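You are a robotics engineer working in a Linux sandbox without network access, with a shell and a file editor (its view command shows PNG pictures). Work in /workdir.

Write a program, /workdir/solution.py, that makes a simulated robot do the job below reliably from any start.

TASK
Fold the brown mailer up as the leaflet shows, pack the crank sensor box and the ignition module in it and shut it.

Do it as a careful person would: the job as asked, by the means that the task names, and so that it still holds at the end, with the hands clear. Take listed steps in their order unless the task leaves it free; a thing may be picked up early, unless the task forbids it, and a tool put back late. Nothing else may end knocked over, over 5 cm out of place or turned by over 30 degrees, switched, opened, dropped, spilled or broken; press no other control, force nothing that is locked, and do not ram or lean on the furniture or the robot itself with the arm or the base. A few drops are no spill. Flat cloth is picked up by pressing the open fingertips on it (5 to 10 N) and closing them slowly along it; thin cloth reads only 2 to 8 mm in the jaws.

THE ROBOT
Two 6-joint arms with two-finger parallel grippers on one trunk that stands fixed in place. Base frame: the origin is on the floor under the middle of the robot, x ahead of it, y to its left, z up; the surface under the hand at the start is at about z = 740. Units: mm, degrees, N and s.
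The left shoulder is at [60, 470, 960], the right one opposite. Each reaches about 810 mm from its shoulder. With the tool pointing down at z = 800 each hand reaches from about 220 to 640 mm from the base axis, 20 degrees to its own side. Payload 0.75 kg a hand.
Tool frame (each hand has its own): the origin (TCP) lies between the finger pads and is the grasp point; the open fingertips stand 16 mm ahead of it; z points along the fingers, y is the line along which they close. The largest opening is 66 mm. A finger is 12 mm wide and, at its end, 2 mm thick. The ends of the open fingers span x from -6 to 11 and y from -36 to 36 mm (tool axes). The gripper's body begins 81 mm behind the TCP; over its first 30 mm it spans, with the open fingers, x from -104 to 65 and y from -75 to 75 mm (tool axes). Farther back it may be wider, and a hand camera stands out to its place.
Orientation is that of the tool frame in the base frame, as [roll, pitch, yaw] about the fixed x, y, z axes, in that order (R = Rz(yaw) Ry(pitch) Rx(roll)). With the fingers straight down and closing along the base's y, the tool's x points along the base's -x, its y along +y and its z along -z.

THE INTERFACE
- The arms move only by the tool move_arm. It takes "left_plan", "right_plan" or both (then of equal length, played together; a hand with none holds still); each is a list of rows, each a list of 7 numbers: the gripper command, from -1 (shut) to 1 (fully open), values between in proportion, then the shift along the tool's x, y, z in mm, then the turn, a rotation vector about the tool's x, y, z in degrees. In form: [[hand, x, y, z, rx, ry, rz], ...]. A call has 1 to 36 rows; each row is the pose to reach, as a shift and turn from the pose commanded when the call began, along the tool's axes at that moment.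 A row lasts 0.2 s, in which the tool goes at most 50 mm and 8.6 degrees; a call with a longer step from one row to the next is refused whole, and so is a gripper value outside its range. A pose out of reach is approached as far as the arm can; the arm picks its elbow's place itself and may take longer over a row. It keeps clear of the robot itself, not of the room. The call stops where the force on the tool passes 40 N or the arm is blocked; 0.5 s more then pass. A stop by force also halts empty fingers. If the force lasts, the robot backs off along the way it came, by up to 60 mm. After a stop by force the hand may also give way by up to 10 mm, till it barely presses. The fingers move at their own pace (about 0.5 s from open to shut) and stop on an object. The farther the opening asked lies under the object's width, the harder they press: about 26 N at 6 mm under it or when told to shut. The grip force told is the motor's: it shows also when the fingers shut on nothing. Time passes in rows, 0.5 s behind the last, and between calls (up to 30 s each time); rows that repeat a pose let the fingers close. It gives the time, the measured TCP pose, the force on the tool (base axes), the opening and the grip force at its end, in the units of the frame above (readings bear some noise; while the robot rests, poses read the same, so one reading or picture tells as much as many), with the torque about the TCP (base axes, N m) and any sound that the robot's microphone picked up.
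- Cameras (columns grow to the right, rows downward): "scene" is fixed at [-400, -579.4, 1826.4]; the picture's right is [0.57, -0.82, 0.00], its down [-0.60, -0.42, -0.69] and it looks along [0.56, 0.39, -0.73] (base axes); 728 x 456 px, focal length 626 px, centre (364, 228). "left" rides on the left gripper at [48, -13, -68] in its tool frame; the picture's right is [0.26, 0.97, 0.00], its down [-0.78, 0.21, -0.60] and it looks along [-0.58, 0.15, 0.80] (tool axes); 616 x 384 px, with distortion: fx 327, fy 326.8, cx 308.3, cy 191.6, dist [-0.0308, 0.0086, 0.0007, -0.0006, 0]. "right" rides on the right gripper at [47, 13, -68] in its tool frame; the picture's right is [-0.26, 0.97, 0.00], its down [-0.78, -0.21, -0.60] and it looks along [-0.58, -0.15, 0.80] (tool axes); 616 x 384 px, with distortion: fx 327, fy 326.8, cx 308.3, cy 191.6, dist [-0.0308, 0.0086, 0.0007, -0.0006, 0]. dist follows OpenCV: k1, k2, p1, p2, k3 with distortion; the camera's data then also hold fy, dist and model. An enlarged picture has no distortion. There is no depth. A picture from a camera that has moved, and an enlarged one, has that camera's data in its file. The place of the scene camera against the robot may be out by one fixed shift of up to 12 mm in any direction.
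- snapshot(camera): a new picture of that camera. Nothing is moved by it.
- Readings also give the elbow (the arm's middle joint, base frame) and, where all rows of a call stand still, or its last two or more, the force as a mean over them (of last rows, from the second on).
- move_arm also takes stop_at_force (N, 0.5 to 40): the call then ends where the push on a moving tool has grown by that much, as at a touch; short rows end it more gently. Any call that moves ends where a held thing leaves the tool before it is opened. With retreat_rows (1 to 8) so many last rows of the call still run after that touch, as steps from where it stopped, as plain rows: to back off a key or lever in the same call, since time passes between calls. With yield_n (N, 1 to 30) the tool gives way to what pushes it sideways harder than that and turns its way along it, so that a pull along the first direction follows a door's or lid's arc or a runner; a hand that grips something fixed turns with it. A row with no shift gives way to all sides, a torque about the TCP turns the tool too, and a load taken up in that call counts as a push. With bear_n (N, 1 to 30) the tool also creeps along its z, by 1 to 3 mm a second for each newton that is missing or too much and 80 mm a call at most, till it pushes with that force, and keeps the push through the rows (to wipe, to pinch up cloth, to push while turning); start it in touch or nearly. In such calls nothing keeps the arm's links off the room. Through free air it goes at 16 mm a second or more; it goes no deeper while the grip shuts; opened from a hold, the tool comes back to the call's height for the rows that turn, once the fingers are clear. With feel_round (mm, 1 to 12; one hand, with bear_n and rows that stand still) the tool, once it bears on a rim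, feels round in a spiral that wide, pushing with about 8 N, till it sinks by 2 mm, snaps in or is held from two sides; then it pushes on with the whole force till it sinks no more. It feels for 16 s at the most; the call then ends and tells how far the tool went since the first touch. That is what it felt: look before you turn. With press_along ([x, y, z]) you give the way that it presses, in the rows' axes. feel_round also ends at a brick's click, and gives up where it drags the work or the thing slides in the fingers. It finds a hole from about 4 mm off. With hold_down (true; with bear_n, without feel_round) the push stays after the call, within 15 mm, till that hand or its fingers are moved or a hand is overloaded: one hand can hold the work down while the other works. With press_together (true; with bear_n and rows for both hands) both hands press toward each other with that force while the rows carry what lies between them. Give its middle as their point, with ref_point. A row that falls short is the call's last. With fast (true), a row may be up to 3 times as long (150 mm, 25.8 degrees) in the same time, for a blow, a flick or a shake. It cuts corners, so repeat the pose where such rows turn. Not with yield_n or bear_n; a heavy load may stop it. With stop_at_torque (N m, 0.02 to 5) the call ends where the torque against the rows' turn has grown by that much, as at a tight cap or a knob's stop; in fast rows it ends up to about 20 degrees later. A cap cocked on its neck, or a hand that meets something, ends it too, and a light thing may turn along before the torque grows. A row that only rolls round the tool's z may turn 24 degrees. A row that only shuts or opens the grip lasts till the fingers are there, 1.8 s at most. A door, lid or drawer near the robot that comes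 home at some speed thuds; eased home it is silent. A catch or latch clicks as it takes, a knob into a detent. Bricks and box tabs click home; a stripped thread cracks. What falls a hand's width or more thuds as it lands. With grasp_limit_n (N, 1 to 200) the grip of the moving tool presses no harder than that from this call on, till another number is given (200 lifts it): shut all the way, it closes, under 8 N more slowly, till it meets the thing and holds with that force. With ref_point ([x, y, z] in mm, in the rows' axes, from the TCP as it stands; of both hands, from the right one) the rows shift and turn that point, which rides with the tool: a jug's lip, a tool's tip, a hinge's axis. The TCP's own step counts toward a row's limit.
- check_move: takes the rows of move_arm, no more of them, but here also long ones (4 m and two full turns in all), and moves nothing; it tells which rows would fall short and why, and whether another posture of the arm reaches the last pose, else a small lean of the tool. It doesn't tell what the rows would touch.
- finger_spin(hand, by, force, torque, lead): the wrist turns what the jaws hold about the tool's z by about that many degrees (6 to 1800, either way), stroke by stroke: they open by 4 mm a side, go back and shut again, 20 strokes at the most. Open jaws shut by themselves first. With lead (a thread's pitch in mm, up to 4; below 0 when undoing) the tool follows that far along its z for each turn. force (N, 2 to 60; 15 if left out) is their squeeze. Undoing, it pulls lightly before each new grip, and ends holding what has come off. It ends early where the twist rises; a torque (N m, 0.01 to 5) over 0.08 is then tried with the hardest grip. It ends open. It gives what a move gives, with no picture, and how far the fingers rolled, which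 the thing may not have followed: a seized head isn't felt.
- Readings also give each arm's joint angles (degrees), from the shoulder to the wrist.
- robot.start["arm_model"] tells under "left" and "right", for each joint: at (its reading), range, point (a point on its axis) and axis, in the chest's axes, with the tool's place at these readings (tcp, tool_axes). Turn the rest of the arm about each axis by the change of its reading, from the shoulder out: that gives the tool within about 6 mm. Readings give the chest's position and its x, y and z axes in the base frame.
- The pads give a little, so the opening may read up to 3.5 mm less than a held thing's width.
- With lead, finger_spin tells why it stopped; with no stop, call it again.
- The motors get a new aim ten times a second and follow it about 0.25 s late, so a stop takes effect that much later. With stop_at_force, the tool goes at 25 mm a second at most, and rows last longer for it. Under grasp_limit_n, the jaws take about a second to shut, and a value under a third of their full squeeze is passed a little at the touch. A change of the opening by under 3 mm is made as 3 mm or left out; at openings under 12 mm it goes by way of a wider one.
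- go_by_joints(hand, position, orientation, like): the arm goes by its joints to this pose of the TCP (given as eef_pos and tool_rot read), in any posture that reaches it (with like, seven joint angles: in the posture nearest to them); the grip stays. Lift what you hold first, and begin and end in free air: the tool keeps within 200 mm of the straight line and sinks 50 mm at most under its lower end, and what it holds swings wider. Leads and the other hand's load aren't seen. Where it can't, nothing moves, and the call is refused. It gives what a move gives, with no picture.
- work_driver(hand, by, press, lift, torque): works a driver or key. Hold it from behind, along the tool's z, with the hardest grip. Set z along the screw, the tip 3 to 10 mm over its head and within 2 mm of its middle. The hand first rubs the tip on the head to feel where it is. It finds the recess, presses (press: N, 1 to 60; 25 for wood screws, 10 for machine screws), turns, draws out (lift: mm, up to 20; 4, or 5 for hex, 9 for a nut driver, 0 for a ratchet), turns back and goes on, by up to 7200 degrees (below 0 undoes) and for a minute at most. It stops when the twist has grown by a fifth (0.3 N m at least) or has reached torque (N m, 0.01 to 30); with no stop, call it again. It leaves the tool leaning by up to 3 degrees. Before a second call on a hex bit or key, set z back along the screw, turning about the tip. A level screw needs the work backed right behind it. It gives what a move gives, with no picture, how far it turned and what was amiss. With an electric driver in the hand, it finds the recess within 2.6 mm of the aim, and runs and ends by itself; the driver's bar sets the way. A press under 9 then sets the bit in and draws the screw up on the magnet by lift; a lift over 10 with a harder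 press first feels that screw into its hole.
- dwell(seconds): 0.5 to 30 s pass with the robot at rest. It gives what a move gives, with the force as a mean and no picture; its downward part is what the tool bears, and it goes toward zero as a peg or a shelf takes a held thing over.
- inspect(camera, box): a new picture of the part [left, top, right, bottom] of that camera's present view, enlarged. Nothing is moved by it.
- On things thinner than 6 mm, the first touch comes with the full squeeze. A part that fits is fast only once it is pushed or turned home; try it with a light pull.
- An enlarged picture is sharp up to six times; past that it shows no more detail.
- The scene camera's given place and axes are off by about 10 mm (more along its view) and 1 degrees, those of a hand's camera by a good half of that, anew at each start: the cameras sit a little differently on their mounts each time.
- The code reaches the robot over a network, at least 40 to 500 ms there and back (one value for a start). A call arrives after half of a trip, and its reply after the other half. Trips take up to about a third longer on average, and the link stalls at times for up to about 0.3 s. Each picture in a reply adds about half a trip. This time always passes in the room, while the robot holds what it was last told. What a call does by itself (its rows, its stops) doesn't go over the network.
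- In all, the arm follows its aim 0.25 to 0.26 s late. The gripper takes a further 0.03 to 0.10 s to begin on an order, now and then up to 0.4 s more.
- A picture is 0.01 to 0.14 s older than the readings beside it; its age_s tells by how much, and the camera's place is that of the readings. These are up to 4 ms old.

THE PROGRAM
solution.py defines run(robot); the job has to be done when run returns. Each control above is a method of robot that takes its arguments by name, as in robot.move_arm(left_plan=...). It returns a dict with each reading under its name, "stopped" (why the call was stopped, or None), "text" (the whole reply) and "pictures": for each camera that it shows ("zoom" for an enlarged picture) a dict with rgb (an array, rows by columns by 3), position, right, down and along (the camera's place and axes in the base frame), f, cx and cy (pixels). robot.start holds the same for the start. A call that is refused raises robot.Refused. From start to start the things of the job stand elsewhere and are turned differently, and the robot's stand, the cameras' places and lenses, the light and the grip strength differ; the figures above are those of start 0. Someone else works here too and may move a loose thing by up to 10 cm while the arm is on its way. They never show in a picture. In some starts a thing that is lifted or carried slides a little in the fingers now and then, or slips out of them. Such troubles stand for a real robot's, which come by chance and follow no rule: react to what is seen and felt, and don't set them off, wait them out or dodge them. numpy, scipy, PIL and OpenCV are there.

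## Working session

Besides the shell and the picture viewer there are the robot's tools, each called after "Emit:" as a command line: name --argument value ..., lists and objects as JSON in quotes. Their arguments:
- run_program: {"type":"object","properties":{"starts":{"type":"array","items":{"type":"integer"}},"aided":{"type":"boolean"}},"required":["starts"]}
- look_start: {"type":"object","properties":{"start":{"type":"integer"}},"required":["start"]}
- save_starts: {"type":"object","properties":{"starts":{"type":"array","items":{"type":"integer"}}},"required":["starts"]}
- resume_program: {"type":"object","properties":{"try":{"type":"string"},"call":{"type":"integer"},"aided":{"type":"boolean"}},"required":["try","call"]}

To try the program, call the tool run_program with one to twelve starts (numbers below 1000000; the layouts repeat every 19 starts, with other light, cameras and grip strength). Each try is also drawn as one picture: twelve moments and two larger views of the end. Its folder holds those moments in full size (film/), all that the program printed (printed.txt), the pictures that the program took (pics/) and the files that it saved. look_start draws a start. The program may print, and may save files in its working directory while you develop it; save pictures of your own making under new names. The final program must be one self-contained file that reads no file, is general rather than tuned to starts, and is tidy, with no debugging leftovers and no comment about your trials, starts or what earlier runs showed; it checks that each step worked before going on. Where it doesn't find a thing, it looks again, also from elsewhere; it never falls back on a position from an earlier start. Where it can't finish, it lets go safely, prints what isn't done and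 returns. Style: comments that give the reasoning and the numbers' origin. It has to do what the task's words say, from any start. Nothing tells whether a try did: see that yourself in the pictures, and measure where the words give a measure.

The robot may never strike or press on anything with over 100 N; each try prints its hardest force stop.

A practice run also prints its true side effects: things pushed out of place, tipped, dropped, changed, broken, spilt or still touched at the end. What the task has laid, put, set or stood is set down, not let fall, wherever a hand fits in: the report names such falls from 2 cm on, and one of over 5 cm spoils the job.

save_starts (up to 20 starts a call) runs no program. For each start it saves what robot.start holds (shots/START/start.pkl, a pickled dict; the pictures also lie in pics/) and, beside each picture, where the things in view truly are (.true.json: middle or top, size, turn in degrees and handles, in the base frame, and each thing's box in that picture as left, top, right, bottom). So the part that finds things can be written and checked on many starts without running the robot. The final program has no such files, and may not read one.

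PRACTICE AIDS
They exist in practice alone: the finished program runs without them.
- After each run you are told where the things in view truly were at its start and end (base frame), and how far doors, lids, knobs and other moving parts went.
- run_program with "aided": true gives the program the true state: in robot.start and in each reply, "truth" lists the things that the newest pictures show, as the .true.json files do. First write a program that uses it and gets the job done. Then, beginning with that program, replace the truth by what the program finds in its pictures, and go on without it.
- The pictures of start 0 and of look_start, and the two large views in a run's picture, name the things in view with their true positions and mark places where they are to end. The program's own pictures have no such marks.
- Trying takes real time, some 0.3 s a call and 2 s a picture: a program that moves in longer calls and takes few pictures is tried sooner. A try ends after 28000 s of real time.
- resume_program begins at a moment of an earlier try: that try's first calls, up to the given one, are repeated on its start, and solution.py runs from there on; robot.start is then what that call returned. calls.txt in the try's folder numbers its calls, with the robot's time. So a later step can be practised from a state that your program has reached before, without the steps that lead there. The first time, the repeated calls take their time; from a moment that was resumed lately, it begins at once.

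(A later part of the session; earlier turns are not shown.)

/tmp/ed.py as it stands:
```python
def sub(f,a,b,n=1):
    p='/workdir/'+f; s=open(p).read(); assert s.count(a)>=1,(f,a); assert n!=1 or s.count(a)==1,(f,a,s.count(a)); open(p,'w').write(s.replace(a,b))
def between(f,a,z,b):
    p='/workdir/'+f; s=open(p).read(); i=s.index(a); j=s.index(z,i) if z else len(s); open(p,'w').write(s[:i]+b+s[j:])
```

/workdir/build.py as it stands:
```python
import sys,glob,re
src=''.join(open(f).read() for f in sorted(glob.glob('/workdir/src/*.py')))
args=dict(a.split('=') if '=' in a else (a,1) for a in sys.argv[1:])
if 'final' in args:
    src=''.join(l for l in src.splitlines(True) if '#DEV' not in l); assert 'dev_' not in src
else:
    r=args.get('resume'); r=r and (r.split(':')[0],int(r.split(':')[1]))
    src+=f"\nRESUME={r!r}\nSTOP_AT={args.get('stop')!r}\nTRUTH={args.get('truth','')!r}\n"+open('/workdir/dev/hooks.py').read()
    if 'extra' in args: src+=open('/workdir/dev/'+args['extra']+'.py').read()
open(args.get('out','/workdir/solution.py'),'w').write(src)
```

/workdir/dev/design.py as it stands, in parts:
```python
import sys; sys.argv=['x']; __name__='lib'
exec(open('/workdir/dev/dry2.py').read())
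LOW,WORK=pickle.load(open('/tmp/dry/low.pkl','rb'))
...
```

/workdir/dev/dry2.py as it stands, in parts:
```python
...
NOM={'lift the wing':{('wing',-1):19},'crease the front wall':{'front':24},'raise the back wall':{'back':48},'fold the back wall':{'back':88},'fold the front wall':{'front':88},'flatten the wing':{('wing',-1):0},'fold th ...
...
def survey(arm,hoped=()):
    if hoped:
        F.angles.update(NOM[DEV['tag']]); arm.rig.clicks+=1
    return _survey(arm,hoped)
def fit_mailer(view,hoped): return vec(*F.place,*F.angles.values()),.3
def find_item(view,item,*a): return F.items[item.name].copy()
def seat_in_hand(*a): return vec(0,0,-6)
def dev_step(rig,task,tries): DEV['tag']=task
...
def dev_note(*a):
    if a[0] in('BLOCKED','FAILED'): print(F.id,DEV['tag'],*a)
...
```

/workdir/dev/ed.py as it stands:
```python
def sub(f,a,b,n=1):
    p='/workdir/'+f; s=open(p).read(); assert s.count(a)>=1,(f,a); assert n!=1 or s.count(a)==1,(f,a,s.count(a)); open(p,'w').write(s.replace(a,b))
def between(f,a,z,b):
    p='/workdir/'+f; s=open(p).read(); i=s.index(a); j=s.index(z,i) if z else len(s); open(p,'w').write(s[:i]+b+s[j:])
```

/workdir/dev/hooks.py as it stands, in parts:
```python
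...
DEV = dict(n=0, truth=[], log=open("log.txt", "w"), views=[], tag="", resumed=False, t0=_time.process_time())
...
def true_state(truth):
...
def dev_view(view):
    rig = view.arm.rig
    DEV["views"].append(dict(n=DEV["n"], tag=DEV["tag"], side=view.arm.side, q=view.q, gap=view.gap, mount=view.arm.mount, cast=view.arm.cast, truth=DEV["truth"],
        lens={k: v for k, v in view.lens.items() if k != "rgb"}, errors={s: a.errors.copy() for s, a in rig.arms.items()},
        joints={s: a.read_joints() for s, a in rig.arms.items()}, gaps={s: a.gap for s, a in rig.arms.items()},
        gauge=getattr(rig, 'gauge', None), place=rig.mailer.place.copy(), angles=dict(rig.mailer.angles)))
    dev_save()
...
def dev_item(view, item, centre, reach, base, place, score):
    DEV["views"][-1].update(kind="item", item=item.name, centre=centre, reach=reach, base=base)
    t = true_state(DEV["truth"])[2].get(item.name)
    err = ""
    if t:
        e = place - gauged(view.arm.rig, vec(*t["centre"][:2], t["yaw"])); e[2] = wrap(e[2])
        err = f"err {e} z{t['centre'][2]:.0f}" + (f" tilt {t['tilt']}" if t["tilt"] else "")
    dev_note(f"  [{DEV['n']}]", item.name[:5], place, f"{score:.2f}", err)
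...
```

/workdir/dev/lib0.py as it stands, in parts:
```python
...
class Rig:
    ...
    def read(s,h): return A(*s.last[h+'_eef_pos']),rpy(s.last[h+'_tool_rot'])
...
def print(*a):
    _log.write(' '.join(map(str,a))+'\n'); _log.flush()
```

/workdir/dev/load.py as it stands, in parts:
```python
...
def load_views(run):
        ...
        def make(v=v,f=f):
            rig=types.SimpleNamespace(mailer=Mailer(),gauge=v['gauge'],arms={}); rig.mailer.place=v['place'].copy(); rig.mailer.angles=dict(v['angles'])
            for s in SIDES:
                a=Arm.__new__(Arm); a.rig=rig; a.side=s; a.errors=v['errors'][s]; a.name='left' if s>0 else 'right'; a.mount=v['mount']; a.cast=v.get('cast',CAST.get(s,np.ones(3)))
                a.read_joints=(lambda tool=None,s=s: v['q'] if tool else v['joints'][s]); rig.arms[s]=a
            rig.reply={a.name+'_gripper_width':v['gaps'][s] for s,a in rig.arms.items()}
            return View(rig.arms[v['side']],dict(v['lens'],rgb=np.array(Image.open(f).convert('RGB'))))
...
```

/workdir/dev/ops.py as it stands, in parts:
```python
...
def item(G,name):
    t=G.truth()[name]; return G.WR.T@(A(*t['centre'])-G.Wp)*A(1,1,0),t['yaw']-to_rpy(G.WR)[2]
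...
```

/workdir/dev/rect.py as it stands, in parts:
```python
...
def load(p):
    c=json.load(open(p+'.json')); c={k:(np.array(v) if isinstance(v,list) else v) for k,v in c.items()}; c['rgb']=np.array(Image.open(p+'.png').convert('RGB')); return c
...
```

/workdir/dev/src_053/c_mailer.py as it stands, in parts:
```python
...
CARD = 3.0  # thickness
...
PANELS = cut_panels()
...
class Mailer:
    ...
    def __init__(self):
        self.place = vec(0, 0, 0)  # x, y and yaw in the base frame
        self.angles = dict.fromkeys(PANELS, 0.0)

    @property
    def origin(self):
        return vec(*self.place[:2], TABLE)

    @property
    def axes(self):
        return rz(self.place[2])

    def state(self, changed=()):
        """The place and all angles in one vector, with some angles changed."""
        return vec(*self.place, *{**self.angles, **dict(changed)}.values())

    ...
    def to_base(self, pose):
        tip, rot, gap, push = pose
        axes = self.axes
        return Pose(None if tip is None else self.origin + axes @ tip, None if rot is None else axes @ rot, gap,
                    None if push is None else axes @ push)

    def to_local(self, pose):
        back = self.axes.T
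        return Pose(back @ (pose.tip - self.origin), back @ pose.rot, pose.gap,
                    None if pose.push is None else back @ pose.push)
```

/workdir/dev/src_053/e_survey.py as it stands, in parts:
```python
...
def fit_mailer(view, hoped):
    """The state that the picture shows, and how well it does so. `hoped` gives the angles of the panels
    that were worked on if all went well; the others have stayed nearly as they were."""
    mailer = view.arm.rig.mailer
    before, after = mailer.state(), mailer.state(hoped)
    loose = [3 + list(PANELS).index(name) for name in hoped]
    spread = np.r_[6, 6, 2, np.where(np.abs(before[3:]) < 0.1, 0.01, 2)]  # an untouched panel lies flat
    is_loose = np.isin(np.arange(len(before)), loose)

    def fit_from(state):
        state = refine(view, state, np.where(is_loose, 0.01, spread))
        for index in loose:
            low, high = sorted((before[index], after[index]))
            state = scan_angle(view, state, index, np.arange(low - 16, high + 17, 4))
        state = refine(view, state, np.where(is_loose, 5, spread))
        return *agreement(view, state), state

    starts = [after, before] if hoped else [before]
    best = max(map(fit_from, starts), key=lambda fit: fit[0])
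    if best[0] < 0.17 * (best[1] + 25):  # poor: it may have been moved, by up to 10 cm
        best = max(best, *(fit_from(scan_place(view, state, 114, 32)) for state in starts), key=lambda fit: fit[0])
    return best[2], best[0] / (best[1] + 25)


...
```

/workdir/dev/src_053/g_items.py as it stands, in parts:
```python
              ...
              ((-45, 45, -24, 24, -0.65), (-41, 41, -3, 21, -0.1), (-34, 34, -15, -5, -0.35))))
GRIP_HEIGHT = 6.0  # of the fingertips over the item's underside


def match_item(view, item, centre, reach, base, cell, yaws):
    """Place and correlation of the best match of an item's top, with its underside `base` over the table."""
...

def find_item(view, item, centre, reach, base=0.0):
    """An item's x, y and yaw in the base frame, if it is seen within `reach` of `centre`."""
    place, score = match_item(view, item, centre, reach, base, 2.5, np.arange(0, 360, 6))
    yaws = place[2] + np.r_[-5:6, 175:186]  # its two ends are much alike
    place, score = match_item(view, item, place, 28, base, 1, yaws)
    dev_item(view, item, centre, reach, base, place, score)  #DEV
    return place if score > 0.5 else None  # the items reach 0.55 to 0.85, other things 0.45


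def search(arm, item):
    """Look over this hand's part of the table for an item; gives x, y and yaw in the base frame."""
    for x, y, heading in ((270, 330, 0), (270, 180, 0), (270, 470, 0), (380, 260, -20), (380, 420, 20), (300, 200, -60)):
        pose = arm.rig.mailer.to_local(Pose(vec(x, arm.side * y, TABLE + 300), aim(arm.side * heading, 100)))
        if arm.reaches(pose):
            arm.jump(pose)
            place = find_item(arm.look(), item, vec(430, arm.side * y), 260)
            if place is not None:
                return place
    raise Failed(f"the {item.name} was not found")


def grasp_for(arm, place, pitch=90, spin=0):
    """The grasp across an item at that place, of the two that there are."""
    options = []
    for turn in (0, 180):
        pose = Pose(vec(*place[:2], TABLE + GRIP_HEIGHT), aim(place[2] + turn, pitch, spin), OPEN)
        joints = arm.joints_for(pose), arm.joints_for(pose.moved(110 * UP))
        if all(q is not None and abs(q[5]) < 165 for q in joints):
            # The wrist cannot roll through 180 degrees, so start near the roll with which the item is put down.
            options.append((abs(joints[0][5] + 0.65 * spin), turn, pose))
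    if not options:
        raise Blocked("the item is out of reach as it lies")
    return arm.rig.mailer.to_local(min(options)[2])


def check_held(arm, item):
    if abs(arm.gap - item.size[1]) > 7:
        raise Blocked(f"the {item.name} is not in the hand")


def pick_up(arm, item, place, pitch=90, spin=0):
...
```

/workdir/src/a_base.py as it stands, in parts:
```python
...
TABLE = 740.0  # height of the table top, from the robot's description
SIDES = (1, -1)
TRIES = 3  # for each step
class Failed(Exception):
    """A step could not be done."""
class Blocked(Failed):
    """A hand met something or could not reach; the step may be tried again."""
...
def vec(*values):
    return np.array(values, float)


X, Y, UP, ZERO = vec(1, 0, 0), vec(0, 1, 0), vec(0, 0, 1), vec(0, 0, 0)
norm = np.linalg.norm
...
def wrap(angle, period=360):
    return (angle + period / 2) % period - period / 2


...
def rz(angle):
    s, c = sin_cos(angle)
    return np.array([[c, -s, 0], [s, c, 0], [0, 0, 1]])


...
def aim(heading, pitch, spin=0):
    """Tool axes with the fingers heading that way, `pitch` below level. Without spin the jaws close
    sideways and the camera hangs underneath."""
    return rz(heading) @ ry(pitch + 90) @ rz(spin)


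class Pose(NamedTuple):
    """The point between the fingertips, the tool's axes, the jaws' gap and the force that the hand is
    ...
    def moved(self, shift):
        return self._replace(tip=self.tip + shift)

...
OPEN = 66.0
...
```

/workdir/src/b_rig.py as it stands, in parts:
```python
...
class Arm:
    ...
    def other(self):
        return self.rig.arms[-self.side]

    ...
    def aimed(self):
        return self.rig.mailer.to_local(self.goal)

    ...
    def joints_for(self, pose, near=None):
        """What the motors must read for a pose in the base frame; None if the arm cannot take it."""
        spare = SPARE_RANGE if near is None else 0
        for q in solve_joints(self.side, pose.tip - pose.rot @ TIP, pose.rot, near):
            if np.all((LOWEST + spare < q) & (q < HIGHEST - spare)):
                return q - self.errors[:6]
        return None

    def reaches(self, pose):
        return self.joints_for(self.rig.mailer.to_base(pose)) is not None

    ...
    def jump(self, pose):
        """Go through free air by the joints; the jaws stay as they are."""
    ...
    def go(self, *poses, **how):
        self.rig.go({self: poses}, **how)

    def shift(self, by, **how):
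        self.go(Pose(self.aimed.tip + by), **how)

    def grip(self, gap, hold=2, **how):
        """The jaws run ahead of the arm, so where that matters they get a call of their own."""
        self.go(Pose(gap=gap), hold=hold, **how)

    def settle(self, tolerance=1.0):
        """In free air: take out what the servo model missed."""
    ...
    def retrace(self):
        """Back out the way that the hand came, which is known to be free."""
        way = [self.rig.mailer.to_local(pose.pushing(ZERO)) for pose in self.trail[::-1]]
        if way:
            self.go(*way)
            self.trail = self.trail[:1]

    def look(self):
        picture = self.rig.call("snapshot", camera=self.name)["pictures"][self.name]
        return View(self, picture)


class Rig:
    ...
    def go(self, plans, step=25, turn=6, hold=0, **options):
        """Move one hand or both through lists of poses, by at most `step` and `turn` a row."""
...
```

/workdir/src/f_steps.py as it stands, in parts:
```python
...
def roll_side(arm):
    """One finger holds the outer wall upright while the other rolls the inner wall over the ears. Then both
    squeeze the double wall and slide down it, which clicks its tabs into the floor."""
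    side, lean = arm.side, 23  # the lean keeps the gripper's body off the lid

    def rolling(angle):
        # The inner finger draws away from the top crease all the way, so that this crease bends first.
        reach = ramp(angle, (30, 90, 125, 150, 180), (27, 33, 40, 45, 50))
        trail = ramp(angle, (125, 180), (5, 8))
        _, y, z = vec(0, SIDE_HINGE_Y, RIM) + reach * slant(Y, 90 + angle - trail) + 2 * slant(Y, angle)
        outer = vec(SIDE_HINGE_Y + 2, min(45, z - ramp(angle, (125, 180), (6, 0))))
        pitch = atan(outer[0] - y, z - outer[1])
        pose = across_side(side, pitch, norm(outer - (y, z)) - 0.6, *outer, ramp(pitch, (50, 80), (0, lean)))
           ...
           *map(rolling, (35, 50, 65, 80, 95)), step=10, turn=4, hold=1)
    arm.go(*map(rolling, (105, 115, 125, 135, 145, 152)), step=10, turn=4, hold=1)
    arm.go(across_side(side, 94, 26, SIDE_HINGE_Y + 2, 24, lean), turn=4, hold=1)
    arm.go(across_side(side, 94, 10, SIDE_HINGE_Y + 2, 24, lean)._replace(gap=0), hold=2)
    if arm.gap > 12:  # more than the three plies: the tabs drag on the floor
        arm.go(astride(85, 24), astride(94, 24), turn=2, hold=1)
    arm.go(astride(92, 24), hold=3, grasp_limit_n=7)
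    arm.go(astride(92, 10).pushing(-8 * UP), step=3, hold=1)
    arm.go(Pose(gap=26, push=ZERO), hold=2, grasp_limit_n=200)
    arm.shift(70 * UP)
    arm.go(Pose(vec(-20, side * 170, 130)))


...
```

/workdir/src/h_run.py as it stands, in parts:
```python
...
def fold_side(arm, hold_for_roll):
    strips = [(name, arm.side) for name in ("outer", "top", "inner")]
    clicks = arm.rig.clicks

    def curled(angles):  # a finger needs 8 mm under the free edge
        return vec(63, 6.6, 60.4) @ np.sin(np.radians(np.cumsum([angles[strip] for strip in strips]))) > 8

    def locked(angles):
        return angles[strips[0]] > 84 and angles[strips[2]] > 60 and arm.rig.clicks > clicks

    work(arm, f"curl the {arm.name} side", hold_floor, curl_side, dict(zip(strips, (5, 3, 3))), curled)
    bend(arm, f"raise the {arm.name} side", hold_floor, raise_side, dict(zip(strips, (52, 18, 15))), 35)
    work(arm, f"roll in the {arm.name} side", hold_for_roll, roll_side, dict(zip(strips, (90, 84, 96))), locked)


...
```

```bash
cd /workdir; cat > /tmp/e2.py <<'E'
exec(open('/workdir/dev/ed.py').read())
between('src/g_items.py','def find_item(',None,'''def find_item(view, item, centre, reach, base=0.0):
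    """An item's most likely x, y and yaw in the base frame, within `reach` of `centre`, and the correlation."""
    place, score = match_item(view, item, centre, reach, base, 2.5, np.arange(0, 360, 6))
    yaws = place[2] + np.r_[-5:6, 175:186]  # its two ends are much alike
    place, score = match_item(view, item, place, 28, base, 1, yaws)
    dev_item(view, item, centre, reach, base, place, score)  #DEV
    return place, score


def search(arm, item):
    """Look over this hand's part of the table for an item. Glare can hide it from any one direction."""
    found = []
    for x, y, heading in ((270, 330, 0), (270, 180, 0), (270, 470, 0), (380, 260, -20), (380, 420, 20), (300, 200, -60)):
        pose = arm.rig.mailer.to_local(Pose(vec(x, arm.side * y, TABLE + 300), aim(arm.side * heading, 100)))
        if arm.reaches(pose):
            arm.jump(pose)
            found.append(find_item(arm.look(), item, vec(430, arm.side * y), 260))
            if found[-1][1] > SURE_MATCH:
                break
    place, score = max(found, key=lambda match: match[1])
    if score < FAIR_MATCH:
        raise Failed(f"the {item.name} was not found")
    return place


def grasp_for(arm, place, pitch=90, spin=0):
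    """The grasp across an item at that place, of the two that there are."""
    options = []
    for turn in (0, 180):
        pose = Pose(vec(*place[:2], TABLE + GRIP_HEIGHT), aim(place[2] + turn, pitch, spin), OPEN)
        joints = arm.joints_for(pose), arm.joints_for(pose.moved(110 * UP))
        if all(q is not None for q in joints):
            # The wrist cannot roll through 180 degrees, so start near the roll with which the item is put down.
            options.append((abs(joints[0][5] + 0.65 * spin), turn, pose))
    if not options:
        raise Blocked("the item is out of reach as it lies")
    return arm.rig.mailer.to_local(min(options)[2])


def holds(arm, item):
    return arm.goal.gap == 0 and abs(arm.gap - item.size[1]) < 7


def check_held(arm, item):
    if not holds(arm, item):
        raise Blocked(f"the {item.name} is not in the hand")


def pick_up(arm, item, place, pitch=90, spin=0):
    """Take an item and lift it a little. It may have been moved while the hand was on its way, so the last
    look is from just above it."""
    for _ in range(TRIES):
        grasp = grasp_for(arm, place, pitch, spin)
        arm.jump(grasp.moved(110 * UP))
        arm.go(grasp.moved(45 * UP + 20 * grasp.rot[:, 0]))  # from here the camera sees both its ends
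        aimed, (place, score) = place, find_item(arm.look(), item, place, 120)
        if score < FAIR_MATCH:
            break
        if norm(place[:2] - aimed[:2]) < 12 and abs(wrap(place[2] - aimed[2], 180)) < 10:
            grasp = grasp_for(arm, place, pitch, spin)
            arm.go(grasp.moved(25 * UP))
            arm.settle()
            arm.go(grasp, step=10)
            arm.grip(0, hold=5, grasp_limit_n=item.squeeze)
            arm.shift(12 * UP, step=4)
            check_held(arm, item)
            return
        arm.shift(65 * UP)
    raise Blocked(f"the {item.name} has gone")


def set_down(arm, item, pose):
    arm.go(pose.moved(10 * UP), step=12)
    check_held(arm, item)
    arm.settle()
    arm.go(pose.moved(-UP), step=4, hold=1)
    arm.grip(min(arm.gap + 8, OPEN), grasp_limit_n=200)
    arm.shift(80 * UP)


def rise_empty(arm, item):
    """Get the hand up and open. An item that is still in it goes back to where it was taken."""
    if holds(arm, item):
        arm.retrace()
    arm.go(Pose(vec(*arm.aimed.tip[:2], 110)))
    arm.grip(OPEN, hold=1, grasp_limit_n=200)


def put_aside(arm, item):
    """Carry an item out of the hands' way, so low that it comes to no harm if it slips."""
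    outline = arm.rig.mailer.outline()
    spot = vec(535, arm.side * 362, arm.side * 15)  # the grippers' bodies come down to the table nearer than this
    while norm(outline[:, :2] - spot[:2], axis=1).min() < 65:
        spot[1] += arm.side * 10
    place = search(arm, item)
    for _ in range(CARRIES):
        if norm(place[:2] - spot[:2]) < 15 and abs(wrap(place[2] - spot[2], 180)) < 20:
            return
        try:
            pick_up(arm, item, place)
            set_down(arm, item, grasp_for(arm, spot)._replace(gap=0))
        except Blocked as trouble:
            dev_note("BLOCKED", trouble)  #DEV
            print("Trying again:", trouble)
        rise_empty(arm, item)
        place = search(arm, item)
    raise Failed(f"the {item.name} could not be put aside")


def seat_in_hand(arm, item):
    """Where the item's underside is from the fingertips, in the mailer's axes: it may have slid in the grip."""
    mailer, view = arm.rig.mailer, arm.look()
    tip = mailer.to_base(arm.actual).tip
    yaws = mailer.place[2] + np.r_[-4:5:2, 176:185:2]
    matches = [(*match_item(view, item, tip, 20, tip[2] - TABLE - drop, 1, yaws), drop) for drop in np.arange(0, 19, 2)]
    place, score, drop = max(matches, key=lambda match: match[1])
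    dev_item(view, item, tip, 20, tip[2] - TABLE - drop, place, score)  #DEV
    dev_note("   in hand", mailer.axes.T @ vec(*(place[:2] - tip[:2]), -drop), "tip z", round(tip[2]), [int(100 * m[1]) for m in matches])  #DEV
    return mailer.axes.T @ vec(*(place[:2] - tip[:2]), 0) if score > FAIR_MATCH else ZERO


def lies_clear(mailer, item, place):
    """Whether an item lies in its half of the floor, clear of where the tuck flap and the wing come down."""
    corners = vec(*((x, y, 0) for x in SIDES for y in SIDES)) * item.size / 2 @ rz(place[2]).T
    x, y, _ = ((corners + vec(*place[:2], 0) - mailer.origin) @ mailer.axes).T
    dev_note("   lies", x.min().round(), x.max().round(), y.min().round(), y.max().round())  #DEV
    return x.min() > -49 and -3 < (item.side * y).min() and (item.side * y).max() < 79


def pack(arm, item):
    """Lay an item into its half of the mailer; if it does not come to lie well, move it there."""
    mailer, side = arm.rig.mailer, arm.side
    berth = Pose(vec(2, side * 29, CARD + GRIP_HEIGHT), aim(0, 76, 180))  # so the gripper's body clears the lid
    place, inside = None, False
    for _ in range(CARRIES):
        try:
            pick_up(arm, item, place if inside else search(arm, item), 76, 180)
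            if not inside:
                arm.go(Pose(vec(-40, side * 175, 20), berth.rot))
                check_held(arm, item)
                survey(arm.other)
                arm.go(Pose(vec(-40, side * 165, 92)), Pose(vec(-25, side * 29, 92)), berth.moved(76 * UP))
                check_held(arm, item)
            set_down(arm, item, berth.moved(-seat_in_hand(arm, item)))
        except Blocked as trouble:
            dev_note("BLOCKED", trouble)  #DEV
            print("Trying again:", trouble)
        rise_empty(arm, item)
        if abs(arm.aimed.tip[1]) < 150:
            arm.go(Pose(vec(-50, side * 60, 150)))
        survey(arm)
        find_item(arm.look(), item, mailer.origin, 75, CARD)  #DEV
        survey(arm.other)  # the near wall hides this half from this hand's camera
        place, score = find_item(arm.other.look(), item, mailer.origin, 75, CARD)
        inside = score > FAIR_MATCH
        if inside and lies_clear(mailer, item, place):
            return
        if DEV["truth"] and norm(vec(*true_state(DEV["truth"])[2].get(item.name, dict(centre=mailer.place))["centre"][:2]) - mailer.place[:2]) < 50: return  #DEV
    raise Failed(f"the {item.name} could not be packed")
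''')
sub('src/g_items.py','''over the item's underside
''','''over the item's underside
SURE_MATCH, FAIR_MATCH = 0.6, 0.48  # the items correlate by 0.5 to 0.85, other things by up to 0.5
CARRIES = 5  # tries, since an item may slip out more than once
''')
# locked sides
sub('src/c_mailer.py','''        self.angles = dict.fromkeys(PANELS, 0.0)
''','''        self.angles = dict.fromkeys(PANELS, 0.0)
        self.locked = set()  # panels that can no longer turn

    def lock(self, side):
        """A side wall has clicked in, and holds the ears between its plies."""
        angles = {("top", side): 84, ("inner", side): 96, ("front ear", side): 90, ("back ear", side): 90}
        self.angles.update(angles)
        self.locked.update(angles)
''')
sub('src/e_survey.py','''    before, after = mailer.state(), mailer.state(hoped)
''','''    hoped = {name: angle for name, angle in hoped.items() if name not in mailer.locked}
    before, after = mailer.state(), mailer.state(hoped)
''')
sub('src/e_survey.py','''    spread = np.r_[6, 6, 2, np.where(np.abs(before[3:]) < 0.1, 0.01, 2)]  # an untouched panel lies flat
''','''    still = [abs(angle) < 0.1 or name in mailer.locked for name, angle in mailer.angles.items()]  # untouched, or held
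    spread = np.r_[6, 6, 2, np.where(still, 0.01, 2)]
''')
sub('src/f_steps.py','''    side, lean = arm.side, 23  # the lean keeps the gripper's body off the lid
''','''    side, clicks = arm.side, arm.rig.clicks
    lean = 23  # keeps the gripper's body off the lid
''')
sub('src/f_steps.py','''    arm.go(Pose(gap=26, push=ZERO), hold=2, grasp_limit_n=200)
''','''    if arm.rig.clicks > clicks:
        arm.rig.mailer.lock(side)
    arm.go(Pose(gap=26, push=ZERO), hold=2, grasp_limit_n=200)
''')
sub('src/h_run.py','''    clicks = arm.rig.clicks

''','''
''')
sub('src/h_run.py','''        return angles[strips[0]] > 84 and angles[strips[2]] > 60 and arm.rig.clicks > clicks''','''        return strips[2] in arm.rig.mailer.locked and angles[strips[0]] > 80''')
sub('dev/dry2.py',"def find_item(view,item,*a): return F.items[item.name].copy()","def find_item(view,item,*a): return F.items[item.name].copy(),.8")
sub('dev/dry2.py',"return vec(0,0,-6)","return vec(0,0,0)")
sub('dev/dry2.py',"F.angles.update(NOM[DEV['tag']]); arm.rig.clicks+=1","F.angles.update(NOM[DEV['tag']])\n        if 'roll' in DEV['tag']: arm.rig.mailer.lock(arm.side)")
sub('dev/load.py',"rig.mailer.angles=dict(v['angles'])","rig.mailer.angles=dict(v['angles']); rig.mailer.locked=v.get('locked',set())")
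sub('dev/hooks.py',"angles=dict(rig.mailer.angles)))","angles=dict(rig.mailer.angles), locked=set(rig.mailer.locked)))")
E
python3 /tmp/e2.py; time python3 dev/dry2.py 12 0 8 fast=1
```

```text
12 calls 495 t 900
0 calls 495 t 905
8 calls 493 t 901
RAISE THE RIGHT SIDE | HANDS r.tip 15@0:302
RAISE THE LEFT SIDE | HANDS r.rail 15@0:349
FOLD THE TUCK FLAP | HANDS r.rail 24@0:441 | HANDS r.cam 23@0:441
SHUT THE LID | -1 joint limit 4@0:487
FOLD THE FRONT WALL | r cam/stand 7@0:185
real	0m50.189s
user	0m47.334s
sys	0m0.844s
```

```bash
cd /workdir; python3 build.py
```

```text
(no output)
```

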